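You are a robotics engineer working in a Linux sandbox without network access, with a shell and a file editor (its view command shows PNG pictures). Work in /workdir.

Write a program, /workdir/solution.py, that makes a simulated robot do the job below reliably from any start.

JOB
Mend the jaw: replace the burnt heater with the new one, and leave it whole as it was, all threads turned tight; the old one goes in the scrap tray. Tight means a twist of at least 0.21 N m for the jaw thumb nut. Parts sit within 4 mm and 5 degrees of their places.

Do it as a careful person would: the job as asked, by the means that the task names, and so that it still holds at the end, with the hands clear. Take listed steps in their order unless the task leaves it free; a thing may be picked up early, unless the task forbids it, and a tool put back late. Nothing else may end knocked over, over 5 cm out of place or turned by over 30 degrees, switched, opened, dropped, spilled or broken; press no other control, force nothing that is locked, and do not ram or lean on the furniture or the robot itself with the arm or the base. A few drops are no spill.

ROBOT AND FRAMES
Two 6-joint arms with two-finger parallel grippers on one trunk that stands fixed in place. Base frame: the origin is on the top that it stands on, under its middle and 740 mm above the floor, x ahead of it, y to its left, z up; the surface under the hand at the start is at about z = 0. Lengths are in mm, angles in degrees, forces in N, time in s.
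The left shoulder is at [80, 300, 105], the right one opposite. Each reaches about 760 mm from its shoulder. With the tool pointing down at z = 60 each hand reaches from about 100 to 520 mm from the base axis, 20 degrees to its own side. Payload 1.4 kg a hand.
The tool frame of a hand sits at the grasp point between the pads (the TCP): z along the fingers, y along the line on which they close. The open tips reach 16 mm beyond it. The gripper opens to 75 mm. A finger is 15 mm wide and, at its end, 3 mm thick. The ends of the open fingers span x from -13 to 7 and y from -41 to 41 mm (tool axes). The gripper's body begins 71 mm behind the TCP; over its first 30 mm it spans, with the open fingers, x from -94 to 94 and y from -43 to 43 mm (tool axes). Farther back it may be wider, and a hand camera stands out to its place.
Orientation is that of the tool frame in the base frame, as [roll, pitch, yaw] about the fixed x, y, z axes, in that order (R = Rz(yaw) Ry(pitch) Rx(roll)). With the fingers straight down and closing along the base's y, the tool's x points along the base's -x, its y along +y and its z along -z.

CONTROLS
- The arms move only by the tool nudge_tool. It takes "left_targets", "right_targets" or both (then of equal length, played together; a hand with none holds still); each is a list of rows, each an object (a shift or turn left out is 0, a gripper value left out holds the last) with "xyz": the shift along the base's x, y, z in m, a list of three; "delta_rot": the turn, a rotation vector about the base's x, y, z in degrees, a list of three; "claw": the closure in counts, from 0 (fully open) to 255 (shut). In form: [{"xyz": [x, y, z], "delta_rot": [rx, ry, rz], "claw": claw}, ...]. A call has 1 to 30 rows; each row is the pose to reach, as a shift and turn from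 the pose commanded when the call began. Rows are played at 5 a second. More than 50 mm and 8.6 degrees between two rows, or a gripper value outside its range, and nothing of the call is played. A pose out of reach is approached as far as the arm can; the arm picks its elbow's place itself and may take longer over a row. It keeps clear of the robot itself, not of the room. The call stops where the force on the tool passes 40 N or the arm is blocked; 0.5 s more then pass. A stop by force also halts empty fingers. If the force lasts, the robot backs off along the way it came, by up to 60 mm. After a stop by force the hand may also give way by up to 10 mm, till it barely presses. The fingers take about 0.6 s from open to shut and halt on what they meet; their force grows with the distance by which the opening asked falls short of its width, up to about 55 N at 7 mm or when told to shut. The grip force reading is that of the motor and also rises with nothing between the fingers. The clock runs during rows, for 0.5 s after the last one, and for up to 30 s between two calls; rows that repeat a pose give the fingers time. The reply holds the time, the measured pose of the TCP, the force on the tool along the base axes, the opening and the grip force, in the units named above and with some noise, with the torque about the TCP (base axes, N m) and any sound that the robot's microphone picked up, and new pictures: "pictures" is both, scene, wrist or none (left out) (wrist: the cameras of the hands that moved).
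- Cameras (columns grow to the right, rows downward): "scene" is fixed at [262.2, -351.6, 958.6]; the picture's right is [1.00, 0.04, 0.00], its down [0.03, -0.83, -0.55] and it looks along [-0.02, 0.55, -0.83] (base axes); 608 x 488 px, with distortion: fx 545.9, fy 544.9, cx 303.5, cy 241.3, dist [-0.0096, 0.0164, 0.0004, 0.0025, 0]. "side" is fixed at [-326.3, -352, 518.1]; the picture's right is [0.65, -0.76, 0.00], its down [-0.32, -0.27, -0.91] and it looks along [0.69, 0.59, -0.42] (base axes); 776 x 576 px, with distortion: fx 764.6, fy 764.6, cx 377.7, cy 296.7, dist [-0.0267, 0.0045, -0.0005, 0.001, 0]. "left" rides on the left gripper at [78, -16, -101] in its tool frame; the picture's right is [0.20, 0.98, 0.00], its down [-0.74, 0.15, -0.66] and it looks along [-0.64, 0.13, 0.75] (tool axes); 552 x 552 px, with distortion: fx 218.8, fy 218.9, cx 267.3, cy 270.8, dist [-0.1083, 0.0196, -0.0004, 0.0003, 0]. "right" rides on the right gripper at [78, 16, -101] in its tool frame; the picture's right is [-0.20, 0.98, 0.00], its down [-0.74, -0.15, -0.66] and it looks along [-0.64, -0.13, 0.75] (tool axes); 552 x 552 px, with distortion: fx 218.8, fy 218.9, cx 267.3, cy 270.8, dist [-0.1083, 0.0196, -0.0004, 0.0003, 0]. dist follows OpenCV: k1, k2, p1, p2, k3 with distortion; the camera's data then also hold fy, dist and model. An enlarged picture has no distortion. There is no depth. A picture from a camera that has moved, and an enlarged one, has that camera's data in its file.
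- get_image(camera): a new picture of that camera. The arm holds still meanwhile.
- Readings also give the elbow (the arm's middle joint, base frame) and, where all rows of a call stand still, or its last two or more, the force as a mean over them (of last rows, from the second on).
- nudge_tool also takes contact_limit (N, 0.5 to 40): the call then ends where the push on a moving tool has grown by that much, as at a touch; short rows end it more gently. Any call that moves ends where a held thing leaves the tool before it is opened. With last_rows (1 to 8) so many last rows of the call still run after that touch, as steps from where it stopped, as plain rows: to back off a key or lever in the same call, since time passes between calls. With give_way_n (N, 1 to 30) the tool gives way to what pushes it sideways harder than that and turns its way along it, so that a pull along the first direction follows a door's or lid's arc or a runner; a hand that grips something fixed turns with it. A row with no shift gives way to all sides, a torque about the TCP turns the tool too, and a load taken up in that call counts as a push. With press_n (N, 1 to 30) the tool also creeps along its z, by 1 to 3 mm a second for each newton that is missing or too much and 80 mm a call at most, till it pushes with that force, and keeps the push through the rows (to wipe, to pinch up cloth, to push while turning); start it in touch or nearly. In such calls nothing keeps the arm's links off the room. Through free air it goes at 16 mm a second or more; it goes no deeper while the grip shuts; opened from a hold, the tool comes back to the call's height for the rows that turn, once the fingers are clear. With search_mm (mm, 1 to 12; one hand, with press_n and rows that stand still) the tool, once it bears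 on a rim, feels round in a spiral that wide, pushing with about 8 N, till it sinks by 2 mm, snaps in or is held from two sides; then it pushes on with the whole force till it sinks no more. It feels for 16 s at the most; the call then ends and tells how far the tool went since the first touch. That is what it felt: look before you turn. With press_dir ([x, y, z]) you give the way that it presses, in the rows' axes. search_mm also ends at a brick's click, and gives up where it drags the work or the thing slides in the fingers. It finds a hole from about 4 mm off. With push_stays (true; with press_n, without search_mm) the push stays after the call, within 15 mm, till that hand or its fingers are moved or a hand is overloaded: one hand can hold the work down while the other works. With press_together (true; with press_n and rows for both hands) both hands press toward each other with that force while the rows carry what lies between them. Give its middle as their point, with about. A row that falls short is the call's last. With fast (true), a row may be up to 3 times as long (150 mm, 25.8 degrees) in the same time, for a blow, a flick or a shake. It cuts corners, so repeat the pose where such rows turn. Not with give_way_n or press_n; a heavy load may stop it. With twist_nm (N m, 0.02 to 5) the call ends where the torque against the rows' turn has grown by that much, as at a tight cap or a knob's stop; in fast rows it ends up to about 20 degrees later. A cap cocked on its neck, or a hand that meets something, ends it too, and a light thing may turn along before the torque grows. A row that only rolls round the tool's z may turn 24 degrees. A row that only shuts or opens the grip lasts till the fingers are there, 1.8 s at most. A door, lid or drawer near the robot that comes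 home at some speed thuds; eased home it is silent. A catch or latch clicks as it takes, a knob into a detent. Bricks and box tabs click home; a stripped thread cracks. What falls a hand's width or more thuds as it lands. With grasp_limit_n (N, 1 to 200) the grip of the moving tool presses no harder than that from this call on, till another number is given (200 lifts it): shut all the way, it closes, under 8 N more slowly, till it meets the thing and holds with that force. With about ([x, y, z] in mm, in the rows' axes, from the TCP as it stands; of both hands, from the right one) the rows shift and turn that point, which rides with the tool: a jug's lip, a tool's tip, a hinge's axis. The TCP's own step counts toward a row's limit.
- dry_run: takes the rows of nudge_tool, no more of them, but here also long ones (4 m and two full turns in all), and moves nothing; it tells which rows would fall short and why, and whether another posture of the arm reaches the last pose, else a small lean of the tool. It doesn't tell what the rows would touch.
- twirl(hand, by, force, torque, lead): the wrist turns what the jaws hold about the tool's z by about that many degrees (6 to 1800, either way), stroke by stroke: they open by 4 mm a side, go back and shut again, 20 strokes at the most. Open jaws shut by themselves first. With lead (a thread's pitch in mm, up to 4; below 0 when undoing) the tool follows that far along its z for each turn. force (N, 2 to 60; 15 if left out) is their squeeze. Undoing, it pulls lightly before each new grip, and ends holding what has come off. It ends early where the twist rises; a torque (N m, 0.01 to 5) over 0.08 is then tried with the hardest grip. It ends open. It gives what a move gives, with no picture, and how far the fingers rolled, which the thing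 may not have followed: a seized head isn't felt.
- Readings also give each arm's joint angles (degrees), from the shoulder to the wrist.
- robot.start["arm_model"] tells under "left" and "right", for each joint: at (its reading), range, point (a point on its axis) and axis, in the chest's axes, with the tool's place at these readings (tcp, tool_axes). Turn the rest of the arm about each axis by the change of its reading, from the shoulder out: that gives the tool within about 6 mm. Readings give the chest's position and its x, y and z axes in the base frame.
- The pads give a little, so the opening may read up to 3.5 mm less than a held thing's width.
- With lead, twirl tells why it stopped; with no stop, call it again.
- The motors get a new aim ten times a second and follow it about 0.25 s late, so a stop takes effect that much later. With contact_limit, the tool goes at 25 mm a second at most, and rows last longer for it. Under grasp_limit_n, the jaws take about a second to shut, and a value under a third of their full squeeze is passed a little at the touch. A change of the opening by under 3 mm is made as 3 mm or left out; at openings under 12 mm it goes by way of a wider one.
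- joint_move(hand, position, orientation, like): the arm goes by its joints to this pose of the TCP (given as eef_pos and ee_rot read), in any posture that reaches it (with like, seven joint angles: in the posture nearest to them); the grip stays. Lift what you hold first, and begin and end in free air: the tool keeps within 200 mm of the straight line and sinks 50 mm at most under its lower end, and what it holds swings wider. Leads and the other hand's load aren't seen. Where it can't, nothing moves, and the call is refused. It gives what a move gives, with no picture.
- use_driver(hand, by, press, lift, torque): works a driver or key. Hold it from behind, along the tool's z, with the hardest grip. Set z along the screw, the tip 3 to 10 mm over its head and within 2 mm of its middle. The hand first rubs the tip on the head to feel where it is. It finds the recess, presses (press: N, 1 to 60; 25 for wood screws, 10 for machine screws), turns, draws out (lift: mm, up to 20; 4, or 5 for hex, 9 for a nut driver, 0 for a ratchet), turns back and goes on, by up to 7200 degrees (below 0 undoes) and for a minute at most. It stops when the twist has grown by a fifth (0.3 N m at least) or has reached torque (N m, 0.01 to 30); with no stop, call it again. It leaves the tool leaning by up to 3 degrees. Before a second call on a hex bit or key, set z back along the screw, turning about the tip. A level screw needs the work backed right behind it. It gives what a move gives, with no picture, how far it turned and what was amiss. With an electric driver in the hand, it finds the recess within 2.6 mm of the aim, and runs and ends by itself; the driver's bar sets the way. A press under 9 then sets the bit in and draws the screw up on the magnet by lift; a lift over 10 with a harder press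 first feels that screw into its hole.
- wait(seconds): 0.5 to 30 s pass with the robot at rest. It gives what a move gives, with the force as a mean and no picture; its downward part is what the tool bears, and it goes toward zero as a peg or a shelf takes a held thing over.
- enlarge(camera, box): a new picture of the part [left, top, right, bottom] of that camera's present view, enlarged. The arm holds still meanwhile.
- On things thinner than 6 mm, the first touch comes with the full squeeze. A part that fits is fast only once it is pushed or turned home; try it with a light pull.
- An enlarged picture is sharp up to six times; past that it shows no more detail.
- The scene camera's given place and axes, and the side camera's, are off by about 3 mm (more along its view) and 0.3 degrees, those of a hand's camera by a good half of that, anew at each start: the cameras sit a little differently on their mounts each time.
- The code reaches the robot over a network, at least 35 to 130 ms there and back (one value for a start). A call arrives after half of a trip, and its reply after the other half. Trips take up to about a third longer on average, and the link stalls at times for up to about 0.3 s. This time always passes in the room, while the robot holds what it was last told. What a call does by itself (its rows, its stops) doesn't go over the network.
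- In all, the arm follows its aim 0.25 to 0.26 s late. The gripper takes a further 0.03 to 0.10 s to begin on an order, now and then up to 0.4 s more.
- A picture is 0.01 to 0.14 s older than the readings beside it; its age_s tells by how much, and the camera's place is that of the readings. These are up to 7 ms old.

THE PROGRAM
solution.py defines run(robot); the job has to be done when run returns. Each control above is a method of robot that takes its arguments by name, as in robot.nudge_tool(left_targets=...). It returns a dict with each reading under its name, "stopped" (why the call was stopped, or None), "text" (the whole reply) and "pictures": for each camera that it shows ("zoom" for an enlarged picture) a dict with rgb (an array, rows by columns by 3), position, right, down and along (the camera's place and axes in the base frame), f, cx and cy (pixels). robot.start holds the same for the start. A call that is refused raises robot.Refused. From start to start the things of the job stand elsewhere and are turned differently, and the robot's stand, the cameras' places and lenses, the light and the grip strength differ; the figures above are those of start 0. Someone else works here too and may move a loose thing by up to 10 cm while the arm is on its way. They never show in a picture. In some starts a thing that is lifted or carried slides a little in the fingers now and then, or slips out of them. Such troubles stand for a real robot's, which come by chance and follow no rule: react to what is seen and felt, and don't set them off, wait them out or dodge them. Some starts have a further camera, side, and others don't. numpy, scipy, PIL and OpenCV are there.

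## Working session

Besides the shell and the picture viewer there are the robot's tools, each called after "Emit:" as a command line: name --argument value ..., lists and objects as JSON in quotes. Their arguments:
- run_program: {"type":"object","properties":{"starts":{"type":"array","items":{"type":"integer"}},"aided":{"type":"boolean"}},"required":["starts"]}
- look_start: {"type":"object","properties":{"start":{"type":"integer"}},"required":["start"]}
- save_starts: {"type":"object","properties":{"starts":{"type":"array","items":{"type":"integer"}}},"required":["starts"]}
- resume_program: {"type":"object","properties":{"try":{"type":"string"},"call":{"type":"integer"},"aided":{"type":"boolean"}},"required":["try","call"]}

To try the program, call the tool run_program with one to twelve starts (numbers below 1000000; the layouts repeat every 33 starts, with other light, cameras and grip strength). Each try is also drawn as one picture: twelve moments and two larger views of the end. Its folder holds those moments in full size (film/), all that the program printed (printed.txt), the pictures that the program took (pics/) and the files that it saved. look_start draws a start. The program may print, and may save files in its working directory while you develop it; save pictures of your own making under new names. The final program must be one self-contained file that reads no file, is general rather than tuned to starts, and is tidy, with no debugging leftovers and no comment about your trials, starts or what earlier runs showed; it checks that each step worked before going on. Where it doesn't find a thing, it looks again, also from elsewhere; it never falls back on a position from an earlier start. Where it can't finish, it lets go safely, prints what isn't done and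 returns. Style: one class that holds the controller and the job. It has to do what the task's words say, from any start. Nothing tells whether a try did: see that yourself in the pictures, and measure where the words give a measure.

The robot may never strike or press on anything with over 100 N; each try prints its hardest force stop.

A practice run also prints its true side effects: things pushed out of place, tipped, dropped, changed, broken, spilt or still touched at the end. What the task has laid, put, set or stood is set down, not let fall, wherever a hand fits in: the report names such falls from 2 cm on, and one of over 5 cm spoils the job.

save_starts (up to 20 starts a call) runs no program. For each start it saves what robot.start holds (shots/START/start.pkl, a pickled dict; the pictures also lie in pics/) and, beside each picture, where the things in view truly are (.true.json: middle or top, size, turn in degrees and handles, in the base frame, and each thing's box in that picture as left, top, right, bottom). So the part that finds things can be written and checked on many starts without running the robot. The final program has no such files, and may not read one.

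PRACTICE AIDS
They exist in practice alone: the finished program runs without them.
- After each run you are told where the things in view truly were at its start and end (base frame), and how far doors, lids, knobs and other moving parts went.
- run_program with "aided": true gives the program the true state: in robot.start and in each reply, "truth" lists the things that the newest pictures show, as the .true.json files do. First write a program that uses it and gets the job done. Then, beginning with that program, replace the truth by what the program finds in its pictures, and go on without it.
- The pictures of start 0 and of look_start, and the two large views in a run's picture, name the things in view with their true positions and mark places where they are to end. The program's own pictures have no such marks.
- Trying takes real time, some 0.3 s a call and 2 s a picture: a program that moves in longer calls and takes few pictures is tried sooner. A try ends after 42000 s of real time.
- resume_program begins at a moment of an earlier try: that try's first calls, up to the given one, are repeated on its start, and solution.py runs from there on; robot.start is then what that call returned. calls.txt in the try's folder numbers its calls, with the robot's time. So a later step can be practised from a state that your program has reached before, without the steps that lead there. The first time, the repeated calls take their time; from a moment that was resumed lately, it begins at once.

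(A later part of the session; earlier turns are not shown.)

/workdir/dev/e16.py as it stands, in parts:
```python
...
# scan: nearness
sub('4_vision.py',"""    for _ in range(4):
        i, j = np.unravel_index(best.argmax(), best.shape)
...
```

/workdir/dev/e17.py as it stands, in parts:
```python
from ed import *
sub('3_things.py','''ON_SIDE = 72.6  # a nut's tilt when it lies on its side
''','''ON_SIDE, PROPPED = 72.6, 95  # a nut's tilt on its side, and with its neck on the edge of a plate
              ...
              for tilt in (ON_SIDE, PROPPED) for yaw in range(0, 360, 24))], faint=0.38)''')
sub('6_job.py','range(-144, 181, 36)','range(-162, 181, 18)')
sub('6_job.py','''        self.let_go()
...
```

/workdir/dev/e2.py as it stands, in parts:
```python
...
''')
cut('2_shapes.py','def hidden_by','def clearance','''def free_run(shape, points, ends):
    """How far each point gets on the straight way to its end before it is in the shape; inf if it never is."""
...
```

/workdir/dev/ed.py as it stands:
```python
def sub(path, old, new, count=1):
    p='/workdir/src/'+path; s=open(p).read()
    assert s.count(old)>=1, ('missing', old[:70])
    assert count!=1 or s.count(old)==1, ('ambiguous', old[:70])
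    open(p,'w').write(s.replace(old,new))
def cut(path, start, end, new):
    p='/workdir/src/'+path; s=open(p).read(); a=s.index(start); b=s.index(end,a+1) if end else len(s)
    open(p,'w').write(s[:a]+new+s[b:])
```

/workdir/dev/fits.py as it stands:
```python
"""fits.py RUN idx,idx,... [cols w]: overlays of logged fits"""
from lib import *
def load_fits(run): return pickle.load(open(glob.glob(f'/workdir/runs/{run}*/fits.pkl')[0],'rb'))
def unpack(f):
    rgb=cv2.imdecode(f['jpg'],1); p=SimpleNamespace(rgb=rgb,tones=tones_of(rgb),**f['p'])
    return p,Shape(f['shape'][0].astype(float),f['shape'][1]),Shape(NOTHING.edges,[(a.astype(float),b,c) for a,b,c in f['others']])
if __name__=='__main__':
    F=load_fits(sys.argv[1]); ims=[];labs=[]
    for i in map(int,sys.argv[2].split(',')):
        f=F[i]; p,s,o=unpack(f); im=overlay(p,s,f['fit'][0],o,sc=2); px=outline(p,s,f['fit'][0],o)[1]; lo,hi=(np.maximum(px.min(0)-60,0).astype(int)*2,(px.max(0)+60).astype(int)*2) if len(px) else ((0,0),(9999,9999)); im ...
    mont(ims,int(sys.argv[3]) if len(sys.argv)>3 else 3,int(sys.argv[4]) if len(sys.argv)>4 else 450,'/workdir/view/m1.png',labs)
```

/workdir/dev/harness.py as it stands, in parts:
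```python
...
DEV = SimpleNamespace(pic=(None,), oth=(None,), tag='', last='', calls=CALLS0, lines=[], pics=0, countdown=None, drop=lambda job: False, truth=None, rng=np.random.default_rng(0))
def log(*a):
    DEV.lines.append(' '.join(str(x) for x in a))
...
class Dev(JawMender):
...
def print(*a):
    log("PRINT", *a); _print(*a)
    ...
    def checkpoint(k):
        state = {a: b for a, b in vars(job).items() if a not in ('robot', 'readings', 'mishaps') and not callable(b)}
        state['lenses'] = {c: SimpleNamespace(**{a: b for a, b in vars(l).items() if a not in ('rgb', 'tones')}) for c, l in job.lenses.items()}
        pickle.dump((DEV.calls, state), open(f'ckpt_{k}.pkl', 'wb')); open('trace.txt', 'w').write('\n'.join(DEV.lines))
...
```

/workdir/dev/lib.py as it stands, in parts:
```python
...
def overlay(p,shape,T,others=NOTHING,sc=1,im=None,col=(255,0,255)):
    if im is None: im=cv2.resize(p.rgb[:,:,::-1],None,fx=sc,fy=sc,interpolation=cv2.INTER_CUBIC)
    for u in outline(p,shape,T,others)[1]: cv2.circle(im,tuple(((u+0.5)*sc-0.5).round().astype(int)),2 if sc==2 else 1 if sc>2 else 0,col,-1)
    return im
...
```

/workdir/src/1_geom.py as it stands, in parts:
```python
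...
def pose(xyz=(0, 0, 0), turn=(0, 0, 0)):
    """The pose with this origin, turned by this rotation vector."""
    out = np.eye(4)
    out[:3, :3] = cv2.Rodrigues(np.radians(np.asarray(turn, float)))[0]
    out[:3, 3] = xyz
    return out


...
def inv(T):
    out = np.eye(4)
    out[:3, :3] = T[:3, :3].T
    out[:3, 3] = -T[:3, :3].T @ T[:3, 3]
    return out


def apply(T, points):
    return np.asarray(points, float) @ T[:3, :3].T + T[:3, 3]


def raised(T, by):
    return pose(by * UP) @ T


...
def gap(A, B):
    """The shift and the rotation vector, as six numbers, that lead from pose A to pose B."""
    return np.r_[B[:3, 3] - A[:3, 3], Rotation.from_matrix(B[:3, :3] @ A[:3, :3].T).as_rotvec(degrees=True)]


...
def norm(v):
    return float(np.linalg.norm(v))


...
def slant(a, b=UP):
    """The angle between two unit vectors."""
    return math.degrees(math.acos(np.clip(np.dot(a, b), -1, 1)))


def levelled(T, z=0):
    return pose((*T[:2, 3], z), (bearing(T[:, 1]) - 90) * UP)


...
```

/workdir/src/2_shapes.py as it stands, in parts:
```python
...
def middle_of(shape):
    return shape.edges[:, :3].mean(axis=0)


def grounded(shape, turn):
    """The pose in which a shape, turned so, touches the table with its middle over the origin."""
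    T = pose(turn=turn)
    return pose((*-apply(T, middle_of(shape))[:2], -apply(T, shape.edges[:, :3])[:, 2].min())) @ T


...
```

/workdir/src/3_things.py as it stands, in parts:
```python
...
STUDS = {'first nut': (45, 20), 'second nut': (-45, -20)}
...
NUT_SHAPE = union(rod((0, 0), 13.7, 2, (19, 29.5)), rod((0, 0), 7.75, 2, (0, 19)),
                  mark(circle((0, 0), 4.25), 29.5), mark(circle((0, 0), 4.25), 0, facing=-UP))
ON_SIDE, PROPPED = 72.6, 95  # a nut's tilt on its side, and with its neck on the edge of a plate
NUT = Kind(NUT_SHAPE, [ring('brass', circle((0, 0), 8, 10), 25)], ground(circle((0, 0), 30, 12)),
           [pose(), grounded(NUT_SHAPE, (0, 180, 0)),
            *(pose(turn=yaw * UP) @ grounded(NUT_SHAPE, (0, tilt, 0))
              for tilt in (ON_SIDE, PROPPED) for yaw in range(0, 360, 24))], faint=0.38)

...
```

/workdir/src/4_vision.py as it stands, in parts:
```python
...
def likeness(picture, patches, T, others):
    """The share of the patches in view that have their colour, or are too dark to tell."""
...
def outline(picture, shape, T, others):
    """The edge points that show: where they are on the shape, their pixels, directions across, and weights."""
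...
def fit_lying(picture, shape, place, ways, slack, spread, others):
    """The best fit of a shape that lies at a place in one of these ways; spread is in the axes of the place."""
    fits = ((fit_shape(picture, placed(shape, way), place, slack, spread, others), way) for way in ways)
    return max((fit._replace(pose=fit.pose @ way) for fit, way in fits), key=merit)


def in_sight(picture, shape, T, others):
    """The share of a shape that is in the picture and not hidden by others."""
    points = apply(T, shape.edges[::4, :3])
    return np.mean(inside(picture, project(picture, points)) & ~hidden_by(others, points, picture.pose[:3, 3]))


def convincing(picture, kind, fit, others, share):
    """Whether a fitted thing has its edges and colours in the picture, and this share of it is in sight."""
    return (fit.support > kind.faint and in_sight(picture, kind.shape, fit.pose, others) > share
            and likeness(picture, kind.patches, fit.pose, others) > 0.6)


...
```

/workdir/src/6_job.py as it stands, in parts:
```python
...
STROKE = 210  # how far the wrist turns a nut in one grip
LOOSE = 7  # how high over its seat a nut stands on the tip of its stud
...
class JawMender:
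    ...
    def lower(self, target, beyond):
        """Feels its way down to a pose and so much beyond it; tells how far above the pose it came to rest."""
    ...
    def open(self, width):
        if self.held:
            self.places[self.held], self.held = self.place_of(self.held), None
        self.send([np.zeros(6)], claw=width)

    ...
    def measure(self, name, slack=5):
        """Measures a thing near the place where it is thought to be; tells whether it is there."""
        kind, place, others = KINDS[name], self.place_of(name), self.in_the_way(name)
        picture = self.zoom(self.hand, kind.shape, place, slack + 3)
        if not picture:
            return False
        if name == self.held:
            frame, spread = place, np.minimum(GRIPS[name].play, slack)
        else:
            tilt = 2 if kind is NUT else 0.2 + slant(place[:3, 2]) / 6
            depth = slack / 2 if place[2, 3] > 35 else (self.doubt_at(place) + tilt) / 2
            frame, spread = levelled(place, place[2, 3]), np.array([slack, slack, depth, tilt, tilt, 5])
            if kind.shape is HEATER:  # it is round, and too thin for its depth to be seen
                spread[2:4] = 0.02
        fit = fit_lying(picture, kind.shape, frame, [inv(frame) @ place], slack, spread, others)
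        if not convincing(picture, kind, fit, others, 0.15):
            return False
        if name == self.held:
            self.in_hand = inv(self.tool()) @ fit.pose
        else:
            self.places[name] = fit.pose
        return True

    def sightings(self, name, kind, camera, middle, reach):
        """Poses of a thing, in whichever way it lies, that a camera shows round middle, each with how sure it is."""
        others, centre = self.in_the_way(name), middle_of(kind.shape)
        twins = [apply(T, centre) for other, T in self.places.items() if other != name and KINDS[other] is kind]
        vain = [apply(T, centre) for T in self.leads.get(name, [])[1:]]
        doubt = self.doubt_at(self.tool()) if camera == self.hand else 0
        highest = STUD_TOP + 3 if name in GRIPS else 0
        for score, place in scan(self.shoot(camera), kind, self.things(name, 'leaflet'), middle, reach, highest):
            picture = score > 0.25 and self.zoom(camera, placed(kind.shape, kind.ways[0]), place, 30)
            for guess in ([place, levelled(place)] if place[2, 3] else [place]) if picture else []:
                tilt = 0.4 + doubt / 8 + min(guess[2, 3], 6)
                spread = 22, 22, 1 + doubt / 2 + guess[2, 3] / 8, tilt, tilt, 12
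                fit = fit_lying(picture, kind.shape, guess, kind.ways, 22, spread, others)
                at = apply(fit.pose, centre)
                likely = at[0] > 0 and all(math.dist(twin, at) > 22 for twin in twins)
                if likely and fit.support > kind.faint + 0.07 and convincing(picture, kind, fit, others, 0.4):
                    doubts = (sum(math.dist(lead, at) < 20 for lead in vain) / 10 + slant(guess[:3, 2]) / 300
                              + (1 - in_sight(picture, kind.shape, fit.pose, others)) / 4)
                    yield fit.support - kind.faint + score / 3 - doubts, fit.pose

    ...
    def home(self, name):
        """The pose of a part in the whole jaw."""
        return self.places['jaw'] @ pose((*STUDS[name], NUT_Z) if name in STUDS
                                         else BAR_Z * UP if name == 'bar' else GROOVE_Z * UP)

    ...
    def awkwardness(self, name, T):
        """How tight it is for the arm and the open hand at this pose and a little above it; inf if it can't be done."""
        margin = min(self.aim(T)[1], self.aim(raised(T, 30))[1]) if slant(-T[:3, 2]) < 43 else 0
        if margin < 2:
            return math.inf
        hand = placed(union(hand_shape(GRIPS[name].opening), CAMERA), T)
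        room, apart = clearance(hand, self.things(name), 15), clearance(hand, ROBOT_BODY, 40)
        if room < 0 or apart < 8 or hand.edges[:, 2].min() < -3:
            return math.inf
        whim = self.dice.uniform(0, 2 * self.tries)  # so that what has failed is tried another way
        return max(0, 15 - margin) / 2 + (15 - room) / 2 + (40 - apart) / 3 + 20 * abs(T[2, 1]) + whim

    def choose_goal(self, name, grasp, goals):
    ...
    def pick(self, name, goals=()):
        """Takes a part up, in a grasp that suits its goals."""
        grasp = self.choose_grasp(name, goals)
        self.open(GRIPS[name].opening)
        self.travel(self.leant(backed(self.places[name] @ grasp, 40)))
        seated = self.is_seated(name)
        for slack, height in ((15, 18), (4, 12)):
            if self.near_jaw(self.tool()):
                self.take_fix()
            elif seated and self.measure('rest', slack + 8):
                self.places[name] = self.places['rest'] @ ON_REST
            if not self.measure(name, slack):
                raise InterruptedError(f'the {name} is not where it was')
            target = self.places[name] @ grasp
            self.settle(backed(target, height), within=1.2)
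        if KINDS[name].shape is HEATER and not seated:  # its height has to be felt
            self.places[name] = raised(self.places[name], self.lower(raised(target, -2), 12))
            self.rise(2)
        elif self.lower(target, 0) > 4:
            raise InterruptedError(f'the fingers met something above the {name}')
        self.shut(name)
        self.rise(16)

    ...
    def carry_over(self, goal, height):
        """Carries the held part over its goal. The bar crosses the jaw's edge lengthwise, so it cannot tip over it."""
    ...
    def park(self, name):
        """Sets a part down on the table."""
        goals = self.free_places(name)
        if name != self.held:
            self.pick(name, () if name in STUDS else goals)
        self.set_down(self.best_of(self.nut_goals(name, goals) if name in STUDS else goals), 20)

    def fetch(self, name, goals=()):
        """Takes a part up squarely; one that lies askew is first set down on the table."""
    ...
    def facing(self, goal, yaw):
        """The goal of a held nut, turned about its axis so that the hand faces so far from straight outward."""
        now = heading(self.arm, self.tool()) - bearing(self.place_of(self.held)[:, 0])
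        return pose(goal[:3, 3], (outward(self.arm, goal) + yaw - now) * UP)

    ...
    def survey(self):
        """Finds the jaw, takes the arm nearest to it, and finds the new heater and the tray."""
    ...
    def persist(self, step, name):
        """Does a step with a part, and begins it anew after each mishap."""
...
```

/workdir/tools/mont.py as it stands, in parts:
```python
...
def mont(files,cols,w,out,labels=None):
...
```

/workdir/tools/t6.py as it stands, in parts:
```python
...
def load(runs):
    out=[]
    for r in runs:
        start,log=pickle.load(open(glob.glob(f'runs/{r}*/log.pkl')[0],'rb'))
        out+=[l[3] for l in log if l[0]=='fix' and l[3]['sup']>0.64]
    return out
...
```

```bash
cd /workdir/dev && cat > fits2.py <<'E'
"""fits2.py run:i,j run:k ... [cols w]"""
from fits import *
ims=[];labs=[]; nums=[int(a) for a in sys.argv[1:] if a.isdigit()]
for a in sys.argv[1:]:
    if ':' not in a: continue
    run,idx=a.split(':'); F=load_fits(run)
    for i in map(int,idx.split(',')):
        f=F[i]; p,s,o=unpack(f); im=cv2.resize(p.rgb[:,:,::-1],None,fx=2,fy=2,interpolation=cv2.INTER_CUBIC); im=overlay(p,s,f['fit'][0],o,sc=2,im=im); px=outline(p,s,f['fit'][0],o)[1]
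        lo,hi=(np.maximum(px.min(0)-50,0).astype(int)*2,(px.max(0)+50).astype(int)*2) if len(px) else ((0,0),(9999,9999))
        ims.append(im[lo[1]:hi[1],lo[0]:hi[0]]); labs.append(f"{run[-2:]}:{i} {f['tag']} {f['fit'][1]:.2f}")
mont(ims,nums[0] if nums else 3,nums[1] if len(nums)>1 else 450,'/workdir/view/m1.png',labs)
E
python3 fits2.py 032_start51:144,145,146 032_start43:113,114,120,121,122 4 400; cd ..; grep -h "measure bar True" runs/032_*/trace.txt | grep -v "in hand" | sed 's/.*J \[//; s/\].*//' | awk '$3<10{printf "%.1f ",$3}'; echo; echo nuts; grep -h "measure .* nut True" runs/032_*/trace.txt | grep -v "in hand" | sed 's/.*J \[//; s/\].*//' | awk '$3<40{printf "%.1f ",$3}'
```

```text
-1.2 -0.7 -0.5 -0.9 0.0 0.0 -0.5 -0.6 -0.2 -1.0 -0.9 -1.1 -0.6 -0.2 0.0 0.9 0.6 0.9 -0.4 -0.3 -0.4 -0.0 0.3 -0.6 -0.4 -0.4 -0.4 0.2 -0.1 -0.3 -1.1 -0.6 -0.3 -0.6 -0.5 -1.1 -1.2 -1.0 
nuts
-1.0 0.7 -1.6 -1.8 0.6 0.7 -2.0 -1.4 -1.3 -0.8 -0.4 28.2 28.7 6.6 7.0 1.7 0.8 0.5 0.3 -0.1 -0.7 -0.4 -1.1 -0.7 -0.3 -0.3 -1.2 -1.5 29.2 29.8 9.7 7.6 15.5 13.3 16.2 14.0 16.5 17.0 9.2 7.5 6.1 -6.6 0.5 1.3 -0.7 -0.4 -0.4 -0.1 -1.2 -1.2 0.1 -0.4 -0.1 -1.3 -1.1 -1.1 -1.3 -1.0 -1.1 -0.6 -0.4 -0.6 -0.2 -0.3 -1.0 -0.4 -2.0 -1.8 -0.8 -0.6 -0.8 -0.0 -1.7 -1.7 -0.7 -0.7 1.1 0.4 -1.1 -1.3 29.6 30.2 7.6 6.9 -5.7 -0.8 -0.8 -0.3 -0.6 -0.6 0.6 -2.2 -2.2 6.5 6.6 25.1 24.5 25.2 26.0 25.6 24.5 25.6 26.2 0.6 -0.1 -1.1 -1.4 -0.3 -0.8 
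```

View /workdir/view/m1.png

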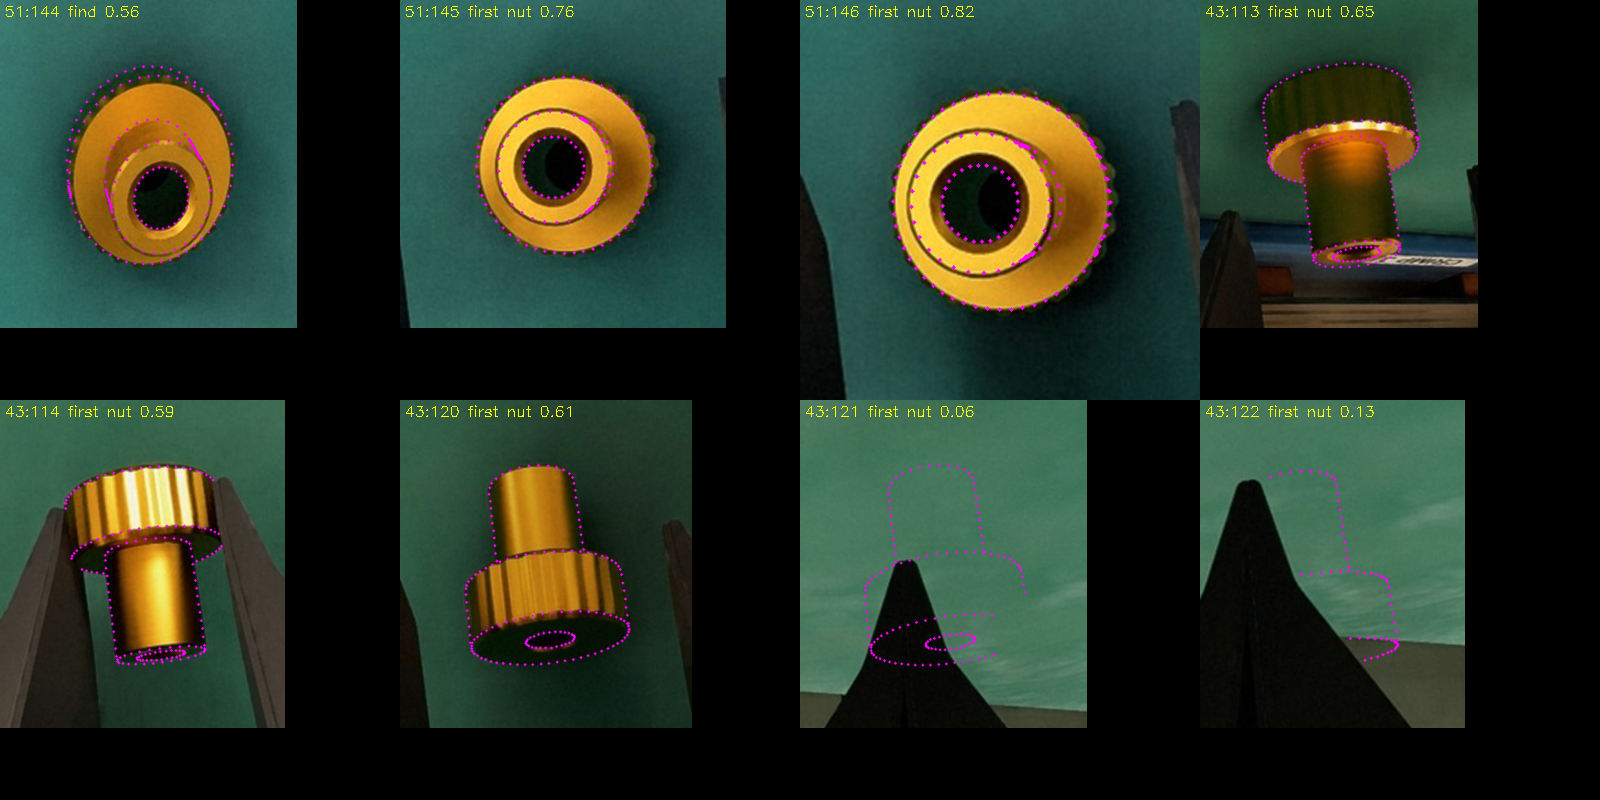

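```bash
cd /workdir/dev && cat > e18.py <<'E'
from ed import *
sub('6_job.py','''            frame, spread = levelled(place, place[2, 3]), np.array([slack, slack, depth, tilt, tilt, 5])
''','''            if kind is NUT and lowest(kind.shape, place) < 4:  # the table tells its depth better than its size does
                place, depth = raised(place, -lowest(kind.shape, place)), 0.15
            frame, spread = levelled(place, place[2, 3]), np.array([slack, slack, depth, tilt, tilt, 5])
''')
sub('2_shapes.py','''def grounded(shape, turn):''','''def lowest(shape, T):
    return apply(T, shape.edges[:, :3])[:, 2].min()


def grounded(shape, turn):''')
sub('2_shapes.py','''-apply(T, shape.edges[:, :3])[:, 2].min())) @ T''','''-lowest(shape, T))) @ T''')
sub('6_job.py','''        elif self.lower(target, 0) > 4:''','''        elif self.lower(target, 0) > 4 + self.tries:''')
sub('6_job.py','''                at = apply(fit.pose, centre)
                likely = at[0] > 0 and all(math.dist(twin, at) > 22 for twin in twins)
''','''                at, eye = apply(fit.pose, centre), picture.pose[:3, 3]
                likely = at[0] > 0 and all(norm(np.cross(twin - at, eye - at)) > 18 * norm(eye - at) for twin in twins)
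''')
sub('4_vision.py','likeness(picture, kind.patches, fit.pose, others) > 0.6)','likeness(picture, kind.patches, fit.pose, others) > 0.55)')
E
python3 e18.py && cat > t_n9.py <<'E'
from fits import *
S=[f for f in pickle.load(open('nut_set.pkl','rb')) if f['key'].endswith('lo')]
for run in ('032_start51','032_start43','032_start41','032_start50'):
    for i,f in enumerate(load_fits(run)):
        if f['tag'] in STUDS and f['slack']<=15 and f['fit'][1]>0.45 and f['spread'][2]<3 and f['spread'][5]==5:
            A=NUT_SHAPE.edges[:,:3]; B=f['shape'][0][:,:3].astype(float)
            if len(A)!=len(B): continue
            R=Rotation.align_vectors(B-B.mean(0),A-A.mean(0))[0]
            T=f['fit'][0]@pose(B.mean(0)-R.apply(A.mean(0)),R.as_rotvec(degrees=True)); s=slant(T[:3,2])
            if lowest(NUT_SHAPE,T)<8: S.append(dict(f,T=T,key='up' if s<20 else 'down' if s>160 else 'side',run=run,i=i))
res={}
for f in S:
    p,s,o=unpack(f); T=f['T']; low=lowest(NUT_SHAPE,T)
    if low>4: continue
    place=raised(T,-low); frame=levelled(place,place[2,3])
    fit=fit_lying(p,NUT_SHAPE,frame,[inv(frame)@place],8,(8,8,0.15,2,2,5),o)
    res.setdefault(f['key'][:2],[]).append((low,lowest(NUT_SHAPE,fit.pose),f['fit'][1],fit.support))
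    if abs(low)>2.5 or fit.support<0.46: print(f['run'],f['i'],f['key'],np.round(res[f['key'][:2]][-1],2),gap(T,fit.pose))
for k,v in res.items(): print(k,len(v),np.quantile(v,[0,.1,.5,.9,1],axis=0).T)
E
python3 t_n9.py
```

```text
027_start27 1717 side_lo [ 1.61 -0.06  0.49  0.45] [-0.76  0.54 -1.68  0.03  0.33  0.13]
027_start30 263 up_lo [-6.01  0.02  0.8   0.48] [ 1.07 -0.1   5.99  0.27 -0.29 -1.15]
027_start30 261 side_lo [-2.94 -0.49  0.69  0.5 ] [-2.98  1.69  3.79 -2.54 -2.4  -1.67]
027_start33 961 up_lo [-2.78 -0.07  0.63  0.47] [ 0.83 -2.49  2.7  -1.54 -0.36 -0.32]
027_start33 935 up_lo [-3.32 -0.2   0.62  0.45] [ 0.14 -3.16  3.26 -2.09 -0.98 -1.49]
027_start35 159 up_lo [-2.81 -0.13  0.59  0.45] [-0.18 -1.26  2.75  0.71 -0.01 -1.37]
028_start0 543 side_lo [-2.29 -0.24  0.54  0.44] [-2.03 -0.5   2.92  0.35 -2.64  1.29]
028_start3 697 side_lo [-3.06 -0.22  0.48  0.39] [ 0.36 -1.43  3.44  1.29 -0.96  0.01]
028_start36 1303 down_lo [-2.99 -0.26  0.64  0.39] [-5.54 -1.88  2.9   1.21  0.24 -0.54]
028_start7 2870 down_lo [2.78 0.32 0.62 0.44] [ 5.74 -1.1  -2.72 -0.57  1.95 -0.34]
031_start21 549 up_lo [-6.95  0.    0.82  0.51] [ 0.77  0.43  6.93  0.17 -0.25 -0.26]
031_start36 425 side_lo [-1.92  0.15  0.56  0.44] [-1.45  1.51  2.11 -0.32 -0.76 -0.17]
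031_start36 1164 down_lo [-0.05 -0.02  0.49  0.45] [-0.11 -0.02  0.03  0.46  0.35 -0.66]
031_start36 1166 down_lo [-0.35 -0.08  0.47  0.44] [-0.39 -0.44  0.27 -0.14  0.06 -0.92]
031_start39 340 down_lo [2.28 0.17 0.6  0.44] [-0.37 -4.77 -2.23  0.83 -0.84  1.55]
031_start39 3461 down_lo [-4.67 -0.47  0.84  0.55] [ 0.72  0.27  4.63 -1.17  1.85  0.4 ]
031_start39 7021 up_lo [-7.73 -0.04  0.8   0.38] [ 1.31  0.09  7.72  0.02 -0.42  0.34]
032_start51 145 down [-4.84 -0.31  0.76  0.55] [0.58 0.18 4.81 0.86 1.19 0.21]
032_start51 146 down [-5.33  0.17  0.82  0.59] [ 0.96  0.11  5.28 -0.15 -0.98  0.86]
032_start51 155 down [-4.6   0.08  0.81  0.57] [ 0.56  0.43  4.58  0.87 -0.59 -0.81]
032_start51 156 down [-3.8  -0.38  0.83  0.6 ] [ 0.48  0.28  3.71 -0.6   1.19 -0.2 ]
032_start51 214 down [-4.29 -0.2   0.74  0.54] [0.52 0.21 4.27 0.56 0.88 0.07]
032_start51 215 down [-5.29  0.11  0.79  0.57] [ 1.02 -0.02  5.24  0.08 -0.79  0.95]
032_start51 386 down [-4.12  0.02  0.8   0.6 ] [ 0.47  0.2   4.07  0.95 -0.97  0.97]
032_start51 387 down [-3.49 -0.37  0.84  0.61] [ 0.42  0.2   3.41 -0.49  1.18 -0.44]
032_start43 160 side [-0.34 -0.07  0.47  0.45] [-0.22  0.17  0.39 -0.34  0.14 -0.11]
032_start43 254 side [0.29 0.12 0.46 0.45] [ 0.21 -0.18 -0.38  0.47  0.02 -0.17]
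032_start43 355 up [-6.89 -0.01  0.83  0.41] [ 0.93 -0.18  6.88 -0.14 -0.16  0.41]
032_start50 128 up [-5.96 -0.13  0.79  0.45] [-0.31 -0.43  5.93 -0.71 -0.34  0.81]
up 68 [[-7.73 -2.79 -0.67  0.69  2.3 ]
 [-0.23 -0.11 -0.02  0.04  0.09]
 [ 0.56  0.58  0.61  0.7   0.83]
 [ 0.38  0.48  0.55  0.6   0.66]]
do 46 [[-5.33 -4.44 -0.2   1.45  2.78]
 [-0.47 -0.28  0.03  0.3   0.38]
 [ 0.47  0.56  0.61  0.8   0.84]
 [ 0.39  0.46  0.54  0.61  0.64]]
si 56 [[-3.06 -1.69  0.17  1.44  2.22]
 [-0.49 -0.23 -0.01  0.15  0.55]
 [ 0.46  0.5   0.57  0.68  0.69]
 [ 0.39  0.46  0.55  0.63  0.67]]
```

```bash
cd /workdir/dev && cat > e19.py <<'E'
from ed import *
sub('6_job.py','''            if kind is NUT and lowest(kind.shape, place) < 4:  # the table tells its depth better than its size does
                place, depth = raised(place, -lowest(kind.shape, place)), 0.15
''','')
sub('6_job.py','''            self.places[name] = fit.pose
        return True
''','''            self.places[name] = on_table(picture, kind.shape, fit.pose) if kind is NUT else fit.pose
        return True
''')
sub('4_vision.py','''def in_sight(picture''','''def on_table(picture, shape, T):
    """Slides a small thing that is about on the table along the line of sight, as its size tells its depth poorly."""
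    ray, height = picture.pose[:3, 3] - apply(T, middle_of(shape)), lowest(shape, T)
    return pose(-height * ray * ray[2] / (ray[2] ** 2 + 0.1 * ray @ ray)) @ T if height < 4 else T


def in_sight(picture''')
E
python3 e19.py && cd .. && awk '/^== /{on=($2==7)} on' runs/032_start43/trace.txt | grep -v "rows \[\|^ > travel\|^ > hold_over\|  fix True\|^ > choose\|^ > best\|way z\|scan \|cand \|picture \|rank" | cut -c1-210 | sed -n 52,110p
```

```text
 > find first nut 320
  fix False  change [0. 0. 0. 0. 0. 0.]
 < found J[259. -70.  15.] yaw -21 slant 95
 > fetch first nut
 > pick first nut
 < grasp [ -7.41   4.28  23.78 128.48 -34.43  93.35] lean 72.0 0.1s
  measure first nut True [fit 160 sup 0.47 len 197 d [-0.48  1.07 -0.89  0.49  0.48  0.82]] like 0.80 shows 1.00 J [ 272.6   -75.26   15.52 -121.08   21.49  112.47] 
  measure first nut True [fit 161 sup 0.50 len 189 d [ 1.91 -2.24 -2.18  1.67  0.85  1.87]] like 1.00 shows 1.00 J [ 275.54  -75.5    13.34 -120.2    19.35  115.37] 
 > lower 0
 < short 6.11
PRINT the fingers met something above the first nut
 > recover first nut
 > seek first nut
 > find first nut 320
  fix False  change [0. 0. 0. 0. 0. 0.]
  fix False  change [0. 0. 0. 0. 0. 0.]
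  fix False  change [0. 0. 0. 0. 0. 0.]
 < found J[259. -70.  15.] yaw -21 slant 95
 > fetch first nut
 > pick first nut
 < grasp [ -7.41   4.28  23.78 128.48 -34.43  93.35] lean 72.0 0.1s
  measure first nut True [fit 254 sup 0.46 len 197 d [-0.19  1.69 -0.21  0.47  0.28  0.71]] like 0.90 shows 1.00 J [ 272.38  -74.61   16.19 -121.06   21.44  112.2 ] 
  measure first nut True [fit 255 sup 0.51 len 189 d [ 2.43 -1.51 -2.16  1.61  0.89  2.15]] like 1.00 shows 1.00 J [ 275.16  -73.96   14.03 -120.39   19.1   115.25] 
 > lower 0
 < short 6.3
PRINT the fingers met something above the first nut
 > recover first nut
 > seek first nut
 > find first nut 320
  fix False  change [0. 0. 0. 0. 0. 0.]
  fix False  change [0. 0. 0. 0. 0. 0.]
  fix False  change [0. 0. 0. 0. 0. 0.]
 < found J[259. -70.  15.] yaw -21 slant 95
 > fetch first nut
 > pick first nut
 < grasp [ -9.     0.    21.   127.28  -0.   127.28] lean 89.99999999999999 0.2s
  measure first nut True [fit 348 sup 0.54 len 192 d [3.4  0.39 0.12 2.29 1.29 4.15]] like 1.00 shows 1.00 J [ 275.82  -72.99   16.53 -120.89   17.75  116.22] 
  measure first nut True [fit 349 sup 0.53 len 190 d [-0.16 -1.21  0.47 -0.24 -0.04 -0.78]] like 0.90 shows 1.00 J [ 276.57  -73.96   17.   -120.71   18.64  115.6 ] 
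 > lower 0
 < short -0.09
 > park first nut
 < goal J[ 210. -190.   12.] yaw 144 slant 73
 > set_down 20
  measure first nut True [fit 350 sup 0.70 len 171 d [-0.44  0.93 -0.63  3.21  0.59 -0.4 ]] like 1.00 shows 0.96 J [ 222.57 -199.33   26.61  -84.55   28.78  120.87] in hand [-20.93  -0.29   9.26]
 > lower 15
 < short 1.24
 > let_go
  measure first nut True [fit 351 sup 0.66 len 192 d [-0.23 -0.23  1.1  -0.17 -0.12  1.04]] like 1.00 shows 1.00 J [ 220.69 -197.93    9.17  -86.53   27.17  120.78] 
 > pick first nut
 < grasp [ -5.29   0.    28.28 171.19  -0.    55.62] lean 35.999999999999986 0.0s
  measure first nut True [fit 352 sup 0.57 len 160 d [ 0.66 -3.48 -1.69 -0.38 -0.08  1.68]] like 1.00 shows 1.00 J [ 223.62 -199.92    7.48  -87.88   26.17  121.79] 
  measure first nut True [fit 353 sup 0.61 len 143 d [-0.98 -1.56 -1.39  1.12  0.11 -1.84]] like 1.00 shows 1.00 J [ 224.03 -201.72    6.09  -85.64   26.89  121.07] 
 > lower 0
 < short 0.31
 > park first nut
 < goal J[ 210. -140.   16.] yaw 91 slant 0
 > set_down 20
  measure first nut True [fit 354 sup 0.78 len 119 d [-1.34  0.53 -1.73  0.68  0.55 -0.  ]] like 1.00 shows 0.95 J [ 209.09 -140.37   18.34    0.64    0.73   90.87] in hand [-14.27  -1.33  26.92]
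 > lower 15
```

```bash
cd /workdir && awk '/^== /{on=($2==6)} on' runs/031_start27/trace.txt | awk '/INJECT/{go=1} go' | grep -v "^ > travel\|^ > hold_over\|  fix True\|^ > choose\|^ > best\|way z\|scan \|cand \|picture \|rank" | grep -v "rows \[.*\]   -> " | cut -c1-260 | head -60
```

```text
INJECT bar 19 of 50
PRINT the bar slipped from the fingers
 > recover bar
    1 rows [0. 0. 0. 0. 0. 0.] claw 34  -> #590 t809.5 J[ 110.54 -101.38   91.78] z[ 0.25 -0.46] yaw 90.0 F[0.5, -0.1, 0.2] Tz -0.02 w33.9 g0.1 stops so far: 2, the hardest at 48 N
 > seek bar
 > find bar 320
    TRUTH ew heater [30. -2. 50.] y90 t90; clamp bar [ 135. -104.   27.] y-83 t31; thumb nut [-220. -143.   15.] y97 t180; thumb nut [  91. -117.   15.] y-89 t0; nt heater [-265.   -6.   12.] y90 t89; crap tray [-265.  -11.   18.] y2 t0;
    TRUTH ew heater [30. -2. 50.] y90 t90; clamp bar [ 135. -104.   27.] y-83 t31; thumb nut [-220. -143.   15.] y97 t180; thumb nut [  91. -117.   15.] y-89 t0; nt heater [-265.   -6.   12.] y90 t89; crap tray [-265.  -11.   18.] y2 t0;
 < found J[137. -93.  26.] yaw 97 slant 30
 > fetch bar
 > pick bar
 < grasp [   1.56   -3.61   30.6  -155.47   -2.89   13.6 ] lean 25.885715672699636 0.2s
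    1 rows [0. 0. 0. 0. 0. 0.] claw 34  -> #611 t837.1 J[ 110.67 -120.42  160.3 ] z[2.61 3.26] yaw 46.1 F[0.7, 0.9, 0.2] Tz 0.0 w33.9 g0.1 stops so far: 2, the hardest at 48 N
  measure bar True [fit 355 sup 0.80 len 493 d [-12.7   -0.69  -1.87  -0.34   0.58   0.16]] like 1.00 shows 0.98 J [ 122.78 -103.04   15.1   -25.13   21.98  -80.9 ] 
  measure bar True [fit 356 sup 0.76 len 480 d [-0.1   1.05  0.06 -0.03  0.    0.3 ]] like 1.00 shows 0.88 J [ 121.97 -102.37   15.16  -25.18   21.87  -80.63] 
 > lower 0
    6 rows [ -0.95   0.81 -11.75  -0.05   0.2   -0.21]  {'contact_limit': 6} -> #621 t849.5 J[ 135.27 -102.78   50.06] z[-7.76  8.68] yaw -262.5 F[-1.0, 0.3, -0.3] Tz 0.01 w33.9 g0.0 stops so far: 2, the hardest at 48 N stopped in row 6 (right hand): the force
    4 rows [-0.15  0.91 -6.75  0.03 -0.15 -0.24]  {'contact_limit': 10} -> #622 t851.1 J[ 135.55 -102.33   49.55] z[-7.67  8.6 ] yaw -262.5 F[0.2, -0.2, 3.8] Tz 0.01 w33.9 g0.0 stops so far: 2, the hardest at 48 N stopped in row 4 (right hand): the force on th
 < short 6.21
PRINT the fingers met something above the bar
 > recover bar
    1 rows [0. 0. 0. 0. 0. 0.] claw 34  -> #623 t851.9 J[ 135.83 -102.34   49.34] z[-7.63  8.54] yaw -262.7 F[0.2, 1.5, 0.6] Tz -0.01 w33.9 g0.0 stops so far: 2, the hardest at 48 N
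 > seek bar
 > find bar 320
    TRUTH ew heater [30. -2. 50.] y90 t90; clamp bar [ 135. -104.   27.] y-83 t31; thumb nut [-220. -143.   15.] y97 t180; thumb nut [  91. -117.   15.] y-89 t0; nt heater [-265.   -6.   12.] y90 t89; crap tray [-265.  -11.   18.] y2 t0;
    TRUTH ew heater [30. -2. 50.] y90 t90; clamp bar [ 135. -104.   27.] y-83 t31; thumb nut [-220. -143.   15.] y97 t180; thumb nut [  91. -117.   15.] y-89 t0; nt heater [-265.   -6.   12.] y90 t89; crap tray [-265.  -11.   18.] y2 t0;
    TRUTH ew heater [30. -2. 50.] y90 t90; clamp bar [ 135. -104.   27.] y-83 t31; thumb nut [-220. -143.   15.] y97 t180; thumb nut [  91. -117.   15.] y-89 t0; nt heater [-265.   -6.   12.] y90 t89; crap tray [-265.  -11.   18.] y2 t0;
    TRUTH ew heater [30. -2. 50.] y90 t90; clamp bar [ 135. -104.   27.] y-83 t31; thumb nut [-220. -143.   15.] y97 t180; thumb nut [  91. -117.   15.] y-89 t0; nt heater [-265.   -6.   12.] y90 t89; crap tray [-265.  -11.   18.] y2 t0;
    TRUTH ew heater [30. -2. 50.] y90 t90; clamp bar [ 135. -104.   27.] y-83 t31; thumb nut [-220. -143.   15.] y97 t180; thumb nut [  91. -117.   15.] y-89 t0; nt heater [-265.   -6.   12.] y90 t89; crap tray [-265.  -11.   18.] y2 t0;
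    TRUTH ew heater [30. -2. 50.] y90 t90; clamp bar [ 135. -104.   27.] y-83 t31; thumb nut [-220. -143.   15.] y97 t180; thumb nut [  91. -117.   15.] y-89 t0; nt heater [-265.   -6.   12.] y90 t89; crap tray [-265.  -11.   18.] y2 t0;
    TRUTH ew heater [30. -2. 50.] y90 t90; clamp bar [ 135. -104.   27.] y-83 t31; thumb nut [-220. -143.   15.] y97 t180; thumb nut [  91. -117.   15.] y-89 t0; nt heater [-265.   -6.   12.] y90 t89; crap tray [-265.  -11.   18.] y2 t0;
    TRUTH ew heater [30. -2. 50.] y90 t90; clamp bar [ 135. -104.   27.] y-83 t31; thumb nut [-220. -143.   15.] y97 t180; thumb nut [  91. -117.   15.] y-89 t0; nt heater [-265.   -6.   12.] y90 t89; crap tray [-265.  -11.   18.] y2 t0;
    TRUTH ew heater [30. -2. 50.] y90 t90; clamp bar [ 135. -104.   27.] y-83 t31; thumb nut [-220. -143.   15.] y97 t180; thumb nut [  91. -117.   15.] y-89 t0; nt heater [-265.   -6.   12.] y90 t89; crap tray [-265.  -11.   18.] y2 t0;
 < found J[137. -93.  26.] yaw 97 slant 30
 > fetch bar
 > pick bar
 < grasp [   1.56   -3.61   30.6  -155.47   -2.89   13.6 ] lean 25.885715672699636 0.3s
    1 rows [0. 0. 0. 0. 0. 0.] claw 34  -> #719 t962.4 J[ 109.86 -121.49  158.17] z[1.94 2.03] yaw -23.5 F[-0.1, 0.6, 1.0] Tz 0.01 w33.9 g0.0 stops so far: 2, the hardest at 48 N
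  measure bar True [fit 440 sup 0.81 len 494 d [-13.8   -0.36  -1.67  -0.55   0.52   0.54]] like 1.00 shows 0.98 J [ 121.86 -103.43   15.41  -25.08   21.61  -80.6 ] 
  measure bar True [fit 441 sup 0.77 len 484 d [-0.3   0.24 -0.3   0.06  0.14 -0.12]] like 1.00 shows 0.88 J [ 121.48 -103.48   15.12  -25.21   21.72  -80.7 ] 
 > lower 0
    7 rows [ -1.16   0.73 -13.08  -0.15   0.12  -0.29]  {'contact_limit': 6} -> #729 t977.0 J[ 134.47 -103.42   50.34] z[-7.29  8.73] yaw -262.7 F[-0.1, -0.2, 1.2] Tz 0.0 w33.9 g0.0 stops so far: 2, the hardest at 48 N stopped in row 6 (right hand): the force 
    4 rows [-0.26  0.43 -6.98  0.2   0.2  -0.05]  {'contact_limit': 10} -> #730 t978.6 J[ 134.76 -103.58   50.01] z[-7.34  8.7 ] yaw -263.1 F[0.2, 0.3, 3.4] Tz 0.02 w33.9 g0.1 stops so far: 2, the hardest at 48 N stopped in row 4 (right hand): the force on the
 < short 6.7
PRINT the fingers met something above the bar
 > recover bar
    1 rows [0. 0. 0. 0. 0. 0.] claw 34  -> #731 t979.4 J[ 134.76 -103.58   50.11] z[-7.34  8.7 ] yaw -263.1 F[-0.7, -0.3, 2.4] Tz 0.0 w33.9 g0.0 stops so far: 2, the hardest at 48 N
 > seek bar
 > find bar 320
    TRUTH ew heater [30. -2. 50.] y90 t90; clamp bar [ 135. -104.   27.] y-83 t31; thumb nut [-220. -143.   15.] y97 t180; thumb nut [  91. -117.   15.] y-89 t0; nt heater [-265.   -6.   12.] y90 t89; crap tray [-265.  -11.   18.] y2 t0;
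    TRUTH ew heater [30. -2. 50.] y90 t90; clamp bar [ 135. -104.   27.] y-83 t31; thumb nut [-220. -143.   15.] y97 t180; thumb nut [  91. -117.   15.] y-89 t0; nt heater [-265.   -6.   12.] y90 t89; crap tray [-265.  -11.   18.] y2 t0;
    TRUTH ew heater [30. -2. 50.] y90 t90; clamp bar [ 135. -104.   27.] y-83 t31; thumb nut [-220. -143.   15.] y97 t180; thumb nut [  91. -117.   15.] y-89 t0; nt heater [-265.   -6.   12.] y90 t89; crap tray [-265.  -11.   18.] y2 t0;
    TRUTH ew heater [30. -2. 50.] y90 t90; clamp bar [ 135. -104.   27.] y-83 t31; thumb nut [-220. -143.   15.] y97 t180; thumb nut [  91. -117.   15.] y-89 t0; nt heater [-265.   -6.   12.] y90 t89; crap tray [-265.  -11.   18.] y2 t0;
    TRUTH ew heater [30. -2. 50.] y90 t90; clamp bar [ 135. -104.   27.] y-83 t31; thumb nut [-220. -143.   15.] y97 t180; thumb nut [  91. -117.   15.] y-89 t0; nt heater [-265.   -6.   12.] y90 t89; crap tray [-265.  -11.   18.] y2 t0;
    TRUTH ew heater [30. -2. 50.] y90 t90; clamp bar [ 135. -104.   27.] y-83 t31; thumb nut [-220. -143.   15.] y97 t180; thumb nut [  91. -117.   15.] y-89 t0; nt heater [-265.   -6.   12.] y90 t89; crap tray [-265.  -11.   18.] y2 t0;
    TRUTH ew heater [30. -2. 50.] y90 t90; clamp bar [ 135. -104.   27.] y-83 t31; thumb nut [-220. -143.   15.] y97 t180; thumb nut [  91. -117.   15.] y-89 t0; nt heater [-265.   -6.   12.] y90 t89; crap tray [-265.  -11.   18.] y2 t0;
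    TRUTH ew heater [30. -2. 50.] y90 t90; clamp bar [ 135. -104.   27.] y-83 t31; thumb nut [-220. -143.   15.] y97 t180; thumb nut [  91. -117.   15.] y-89 t0; nt heater [-265.   -6.   12.] y90 t89; crap tray [-265.  -11.   18.] y2 t0;
    TRUTH ew heater [30. -2. 50.] y90 t90; clamp bar [ 135. -104.   27.] y-83 t31; thumb nut [-220. -143.   15.] y97 t180; thumb nut [  91. -117.   15.] y-89 t0; nt heater [-265.   -6.   12.] y90 t89; crap tray [-265.  -11.   18.] y2 t0;
  fix False  change [0. 0. 0. 0. 0. 0.]
    TRUTH ew heater [30. -2. 50.] y90 t90; clamp bar [ 135. -104.   27.] y-83 t31; thumb nut [-220. -143.   15.] y97 t180; thumb nut [  91. -117.   15.] y-89 t0; nt heater [-265.   -6.   12.] y90 t89; crap tray [-265.  -11.   18.] y2 t0;
```

```bash
cd /workdir/dev && cat > e20.py <<'E'
from ed import *
sub('6_job.py','''        elif self.lower(target, 0) > 4 + self.tries:''','''        elif self.lower(target, 0) > 8:''')
sub('3_things.py','''ON_SIDE, PROPPED = 72.6, 95  # a nut's tilt on its side, and with its neck on the edge of a plate
''','''ON_SIDE, ON_RIM = 72.6, 92  # the tilts of a nut that lies with its neck on the table, and off it
''')
sub('3_things.py','(ON_SIDE, PROPPED)','(ON_SIDE, ON_RIM)')
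sub('6_job.py','''                tilt = 0.4 + doubt / 8 + min(guess[2, 3], 6)''','''                tilt = (1.5 if kind is NUT else 0.4) + doubt / 8 + min(guess[2, 3], 6)''')
sub('6_job.py','''        if room < 0 or apart < 8 or hand.edges[:, 2].min() < -3:
            return math.inf
        whim = self.dice.uniform(0, 2 * self.tries)  # so that what has failed is tried another way
        return max(0, 15 - margin) / 2 + (15 - room) / 2 + (40 - apart) / 3 + 20 * abs(T[2, 1]) + whim
''','''        scrape = max(0, -hand.edges[:, 2].min())
        if room < 0 or apart < 8 or scrape > 3:
            return math.inf
        whim = self.dice.uniform(0, 2 * self.tries)  # so that what has failed is tried another way
        return max(0, 15 - margin) / 2 + (15 - room) / 2 + (40 - apart) / 3 + 3 * scrape + 20 * abs(T[2, 1]) + whim
''')
E
python3 e20.py; cat s_loop.py; cd ..; grep -h "measure new heater" runs/032_*/trace.txt | grep "^" | awk '/shows/' | grep -v "in hand" | awk 'NR%4==0' | cut -c1-200
```

```text
def script(job, checkpoint):
    """Repeats single carries with a drop injected in each."""
    DEV.rng = np.random.default_rng(zlib.crc32(str(job.robot.start['left_force']).encode()) + 2)
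    fresh = [0]
    def drop(job):
        fresh[0] -= 1
        return fresh[0] == 0
    DEV.drop = drop
    n = [0]
    def step(f, name, nth=0):
        n[0] += 1; log('==', n[0], f.__name__, name); fresh[0] = nth; DEV.countdown = None
        job.persist(f, name); checkpoint(n[0] + 1)
    job.survey()
    step(job.take_off, 'first nut'); step(job.take_off, 'second nut')
    for k in range(7):
        step(job.take_off, 'bar', 1 + (k % 3 > 0))
        step(job.close, 'bar', 1 + (k % 3 == 2))
    print('all done')
  measure new heater True [fit 142 sup 0.77 len 145 d [ 0.96 -0.41  0.05  0.08  0.08 -0.09]] like 1.00 shows 0.78 J [ 0.48  0.17 49.31 -0.    0.01 -0.15] 
  measure new heater True [fit 120 sup 0.56 len 257 d [-0.31 -1.06 -0.03 -0.04  0.04 -0.26]] like 1.00 shows 0.96 J [ 2.57  0.32 49.23 -0.   -0.15  0.01] 
  measure new heater True [fit 111 sup 0.72 len 164 d [-0.03 -0.08 -0.01 -0.02 -0.02  0.39]] like 1.00 shows 0.75 J [ 0.87 -0.03 49.46 -0.    0.32  0.35] 
  measure new heater True [fit 95 sup 0.78 len 150 d [-0.05  0.31  0.05  0.08  0.07  0.2 ]] like 1.00 shows 0.77 J [ 0.57  0.1  49.47 -0.    0.35  0.09] 
  measure new heater True [fit 121 sup 0.78 len 154 d [ 0.94 -0.62  0.05  0.07  0.07 -0.05]] like 1.00 shows 0.80 J [ 0.57  0.24 49.31 -0.    0.01 -0.09] 
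  measure new heater True [fit 128 sup 0.65 len 250 d [ 1.38 -0.35  0.06  0.08  0.08  0.18]] like 1.00 shows 0.93 J [ 0.63  0.64 49.32  0.    0.04  0.15] 
  measure new heater True [fit 125 sup 0.65 len 270 d [-0.82 -1.41 -0.02 -0.02  0.02 -0.11]] like 1.00 shows 0.98 J [ 1.57  0.24 49.25 -0.   -0.11 -0.14] 
  measure new heater True [fit 162 sup 0.74 len 122 d [ 0.94 -0.5   0.04  0.05  0.05 -0.06]] like 1.00 shows 0.73 J [ 0.52  0.1  49.29 -0.   -0.02 -0.04] 
  measure new heater True [fit 123 sup 0.68 len 169 d [-0.    0.62  0.04  0.06  0.06  0.1 ]] like 1.00 shows 0.76 J [ 0.36  0.28 49.44 -0.    0.28  0.05] 
  measure new heater True [fit 105 sup 0.62 len 175 d [ 1.38 -0.53  0.01  0.01  0.01  0.01]] like 1.00 shows 0.74 J [ 0.76  0.36 49.26 -0.   -0.09 -0.06] 
  measure new heater True [fit 122 sup 0.76 len 149 d [-0.02  0.01  0.03  0.05  0.05  0.26]] like 1.00 shows 0.81 J [ 0.54 -0.01 49.44 -0.    0.28  0.11] 
  measure new heater True [fit 94 sup 0.64 len 275 d [ 1.1  -1.16  0.08  0.12  0.12  0.07]] like 1.00 shows 0.99 J [ 1.6  -0.03 49.38 -0.    0.17  0.07] 
```

```bash
cd /workdir && cat > dev/s_nuts.py <<'E'
def script(job, checkpoint):
    """Carries the nuts to their studs and back again and again, with a drop injected each time."""
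    DEV.rng = np.random.default_rng(zlib.crc32(str(job.robot.start['left_force']).encode()) + 3)
    fresh = [0]
    def drop(job):
        fresh[0] -= 1
        return fresh[0] == 0
    DEV.drop = drop
    n = [0]
    def step(f, name, nth=0):
        n[0] += 1; log('==', n[0], f.__name__, name); fresh[0] = nth; DEV.countdown = None; t = job.readings['clock']
        job.persist(f, name); checkpoint(n[0] + 1); print('   step', n[0], 'took', round(job.readings['clock'] - t), 'tries', job.tries)
    def there_and_back(name):
        job.fetch(name)
        job.carry_over(job.facing(raised(job.home(name), LOOSE), STROKE / 2), 19)
        job.park(name)
    job.survey()
    step(job.take_off, 'first nut'); step(job.take_off, 'second nut')
    for k in range(8):
        if job.readings['clock'] > 3000: break
        step(there_and_back, list(STUDS)[k % 2], 1 + int(DEV.rng.random() < 0.4))
    print('all done')
E
./mk nuts
```

```text
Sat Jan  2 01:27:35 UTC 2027
```

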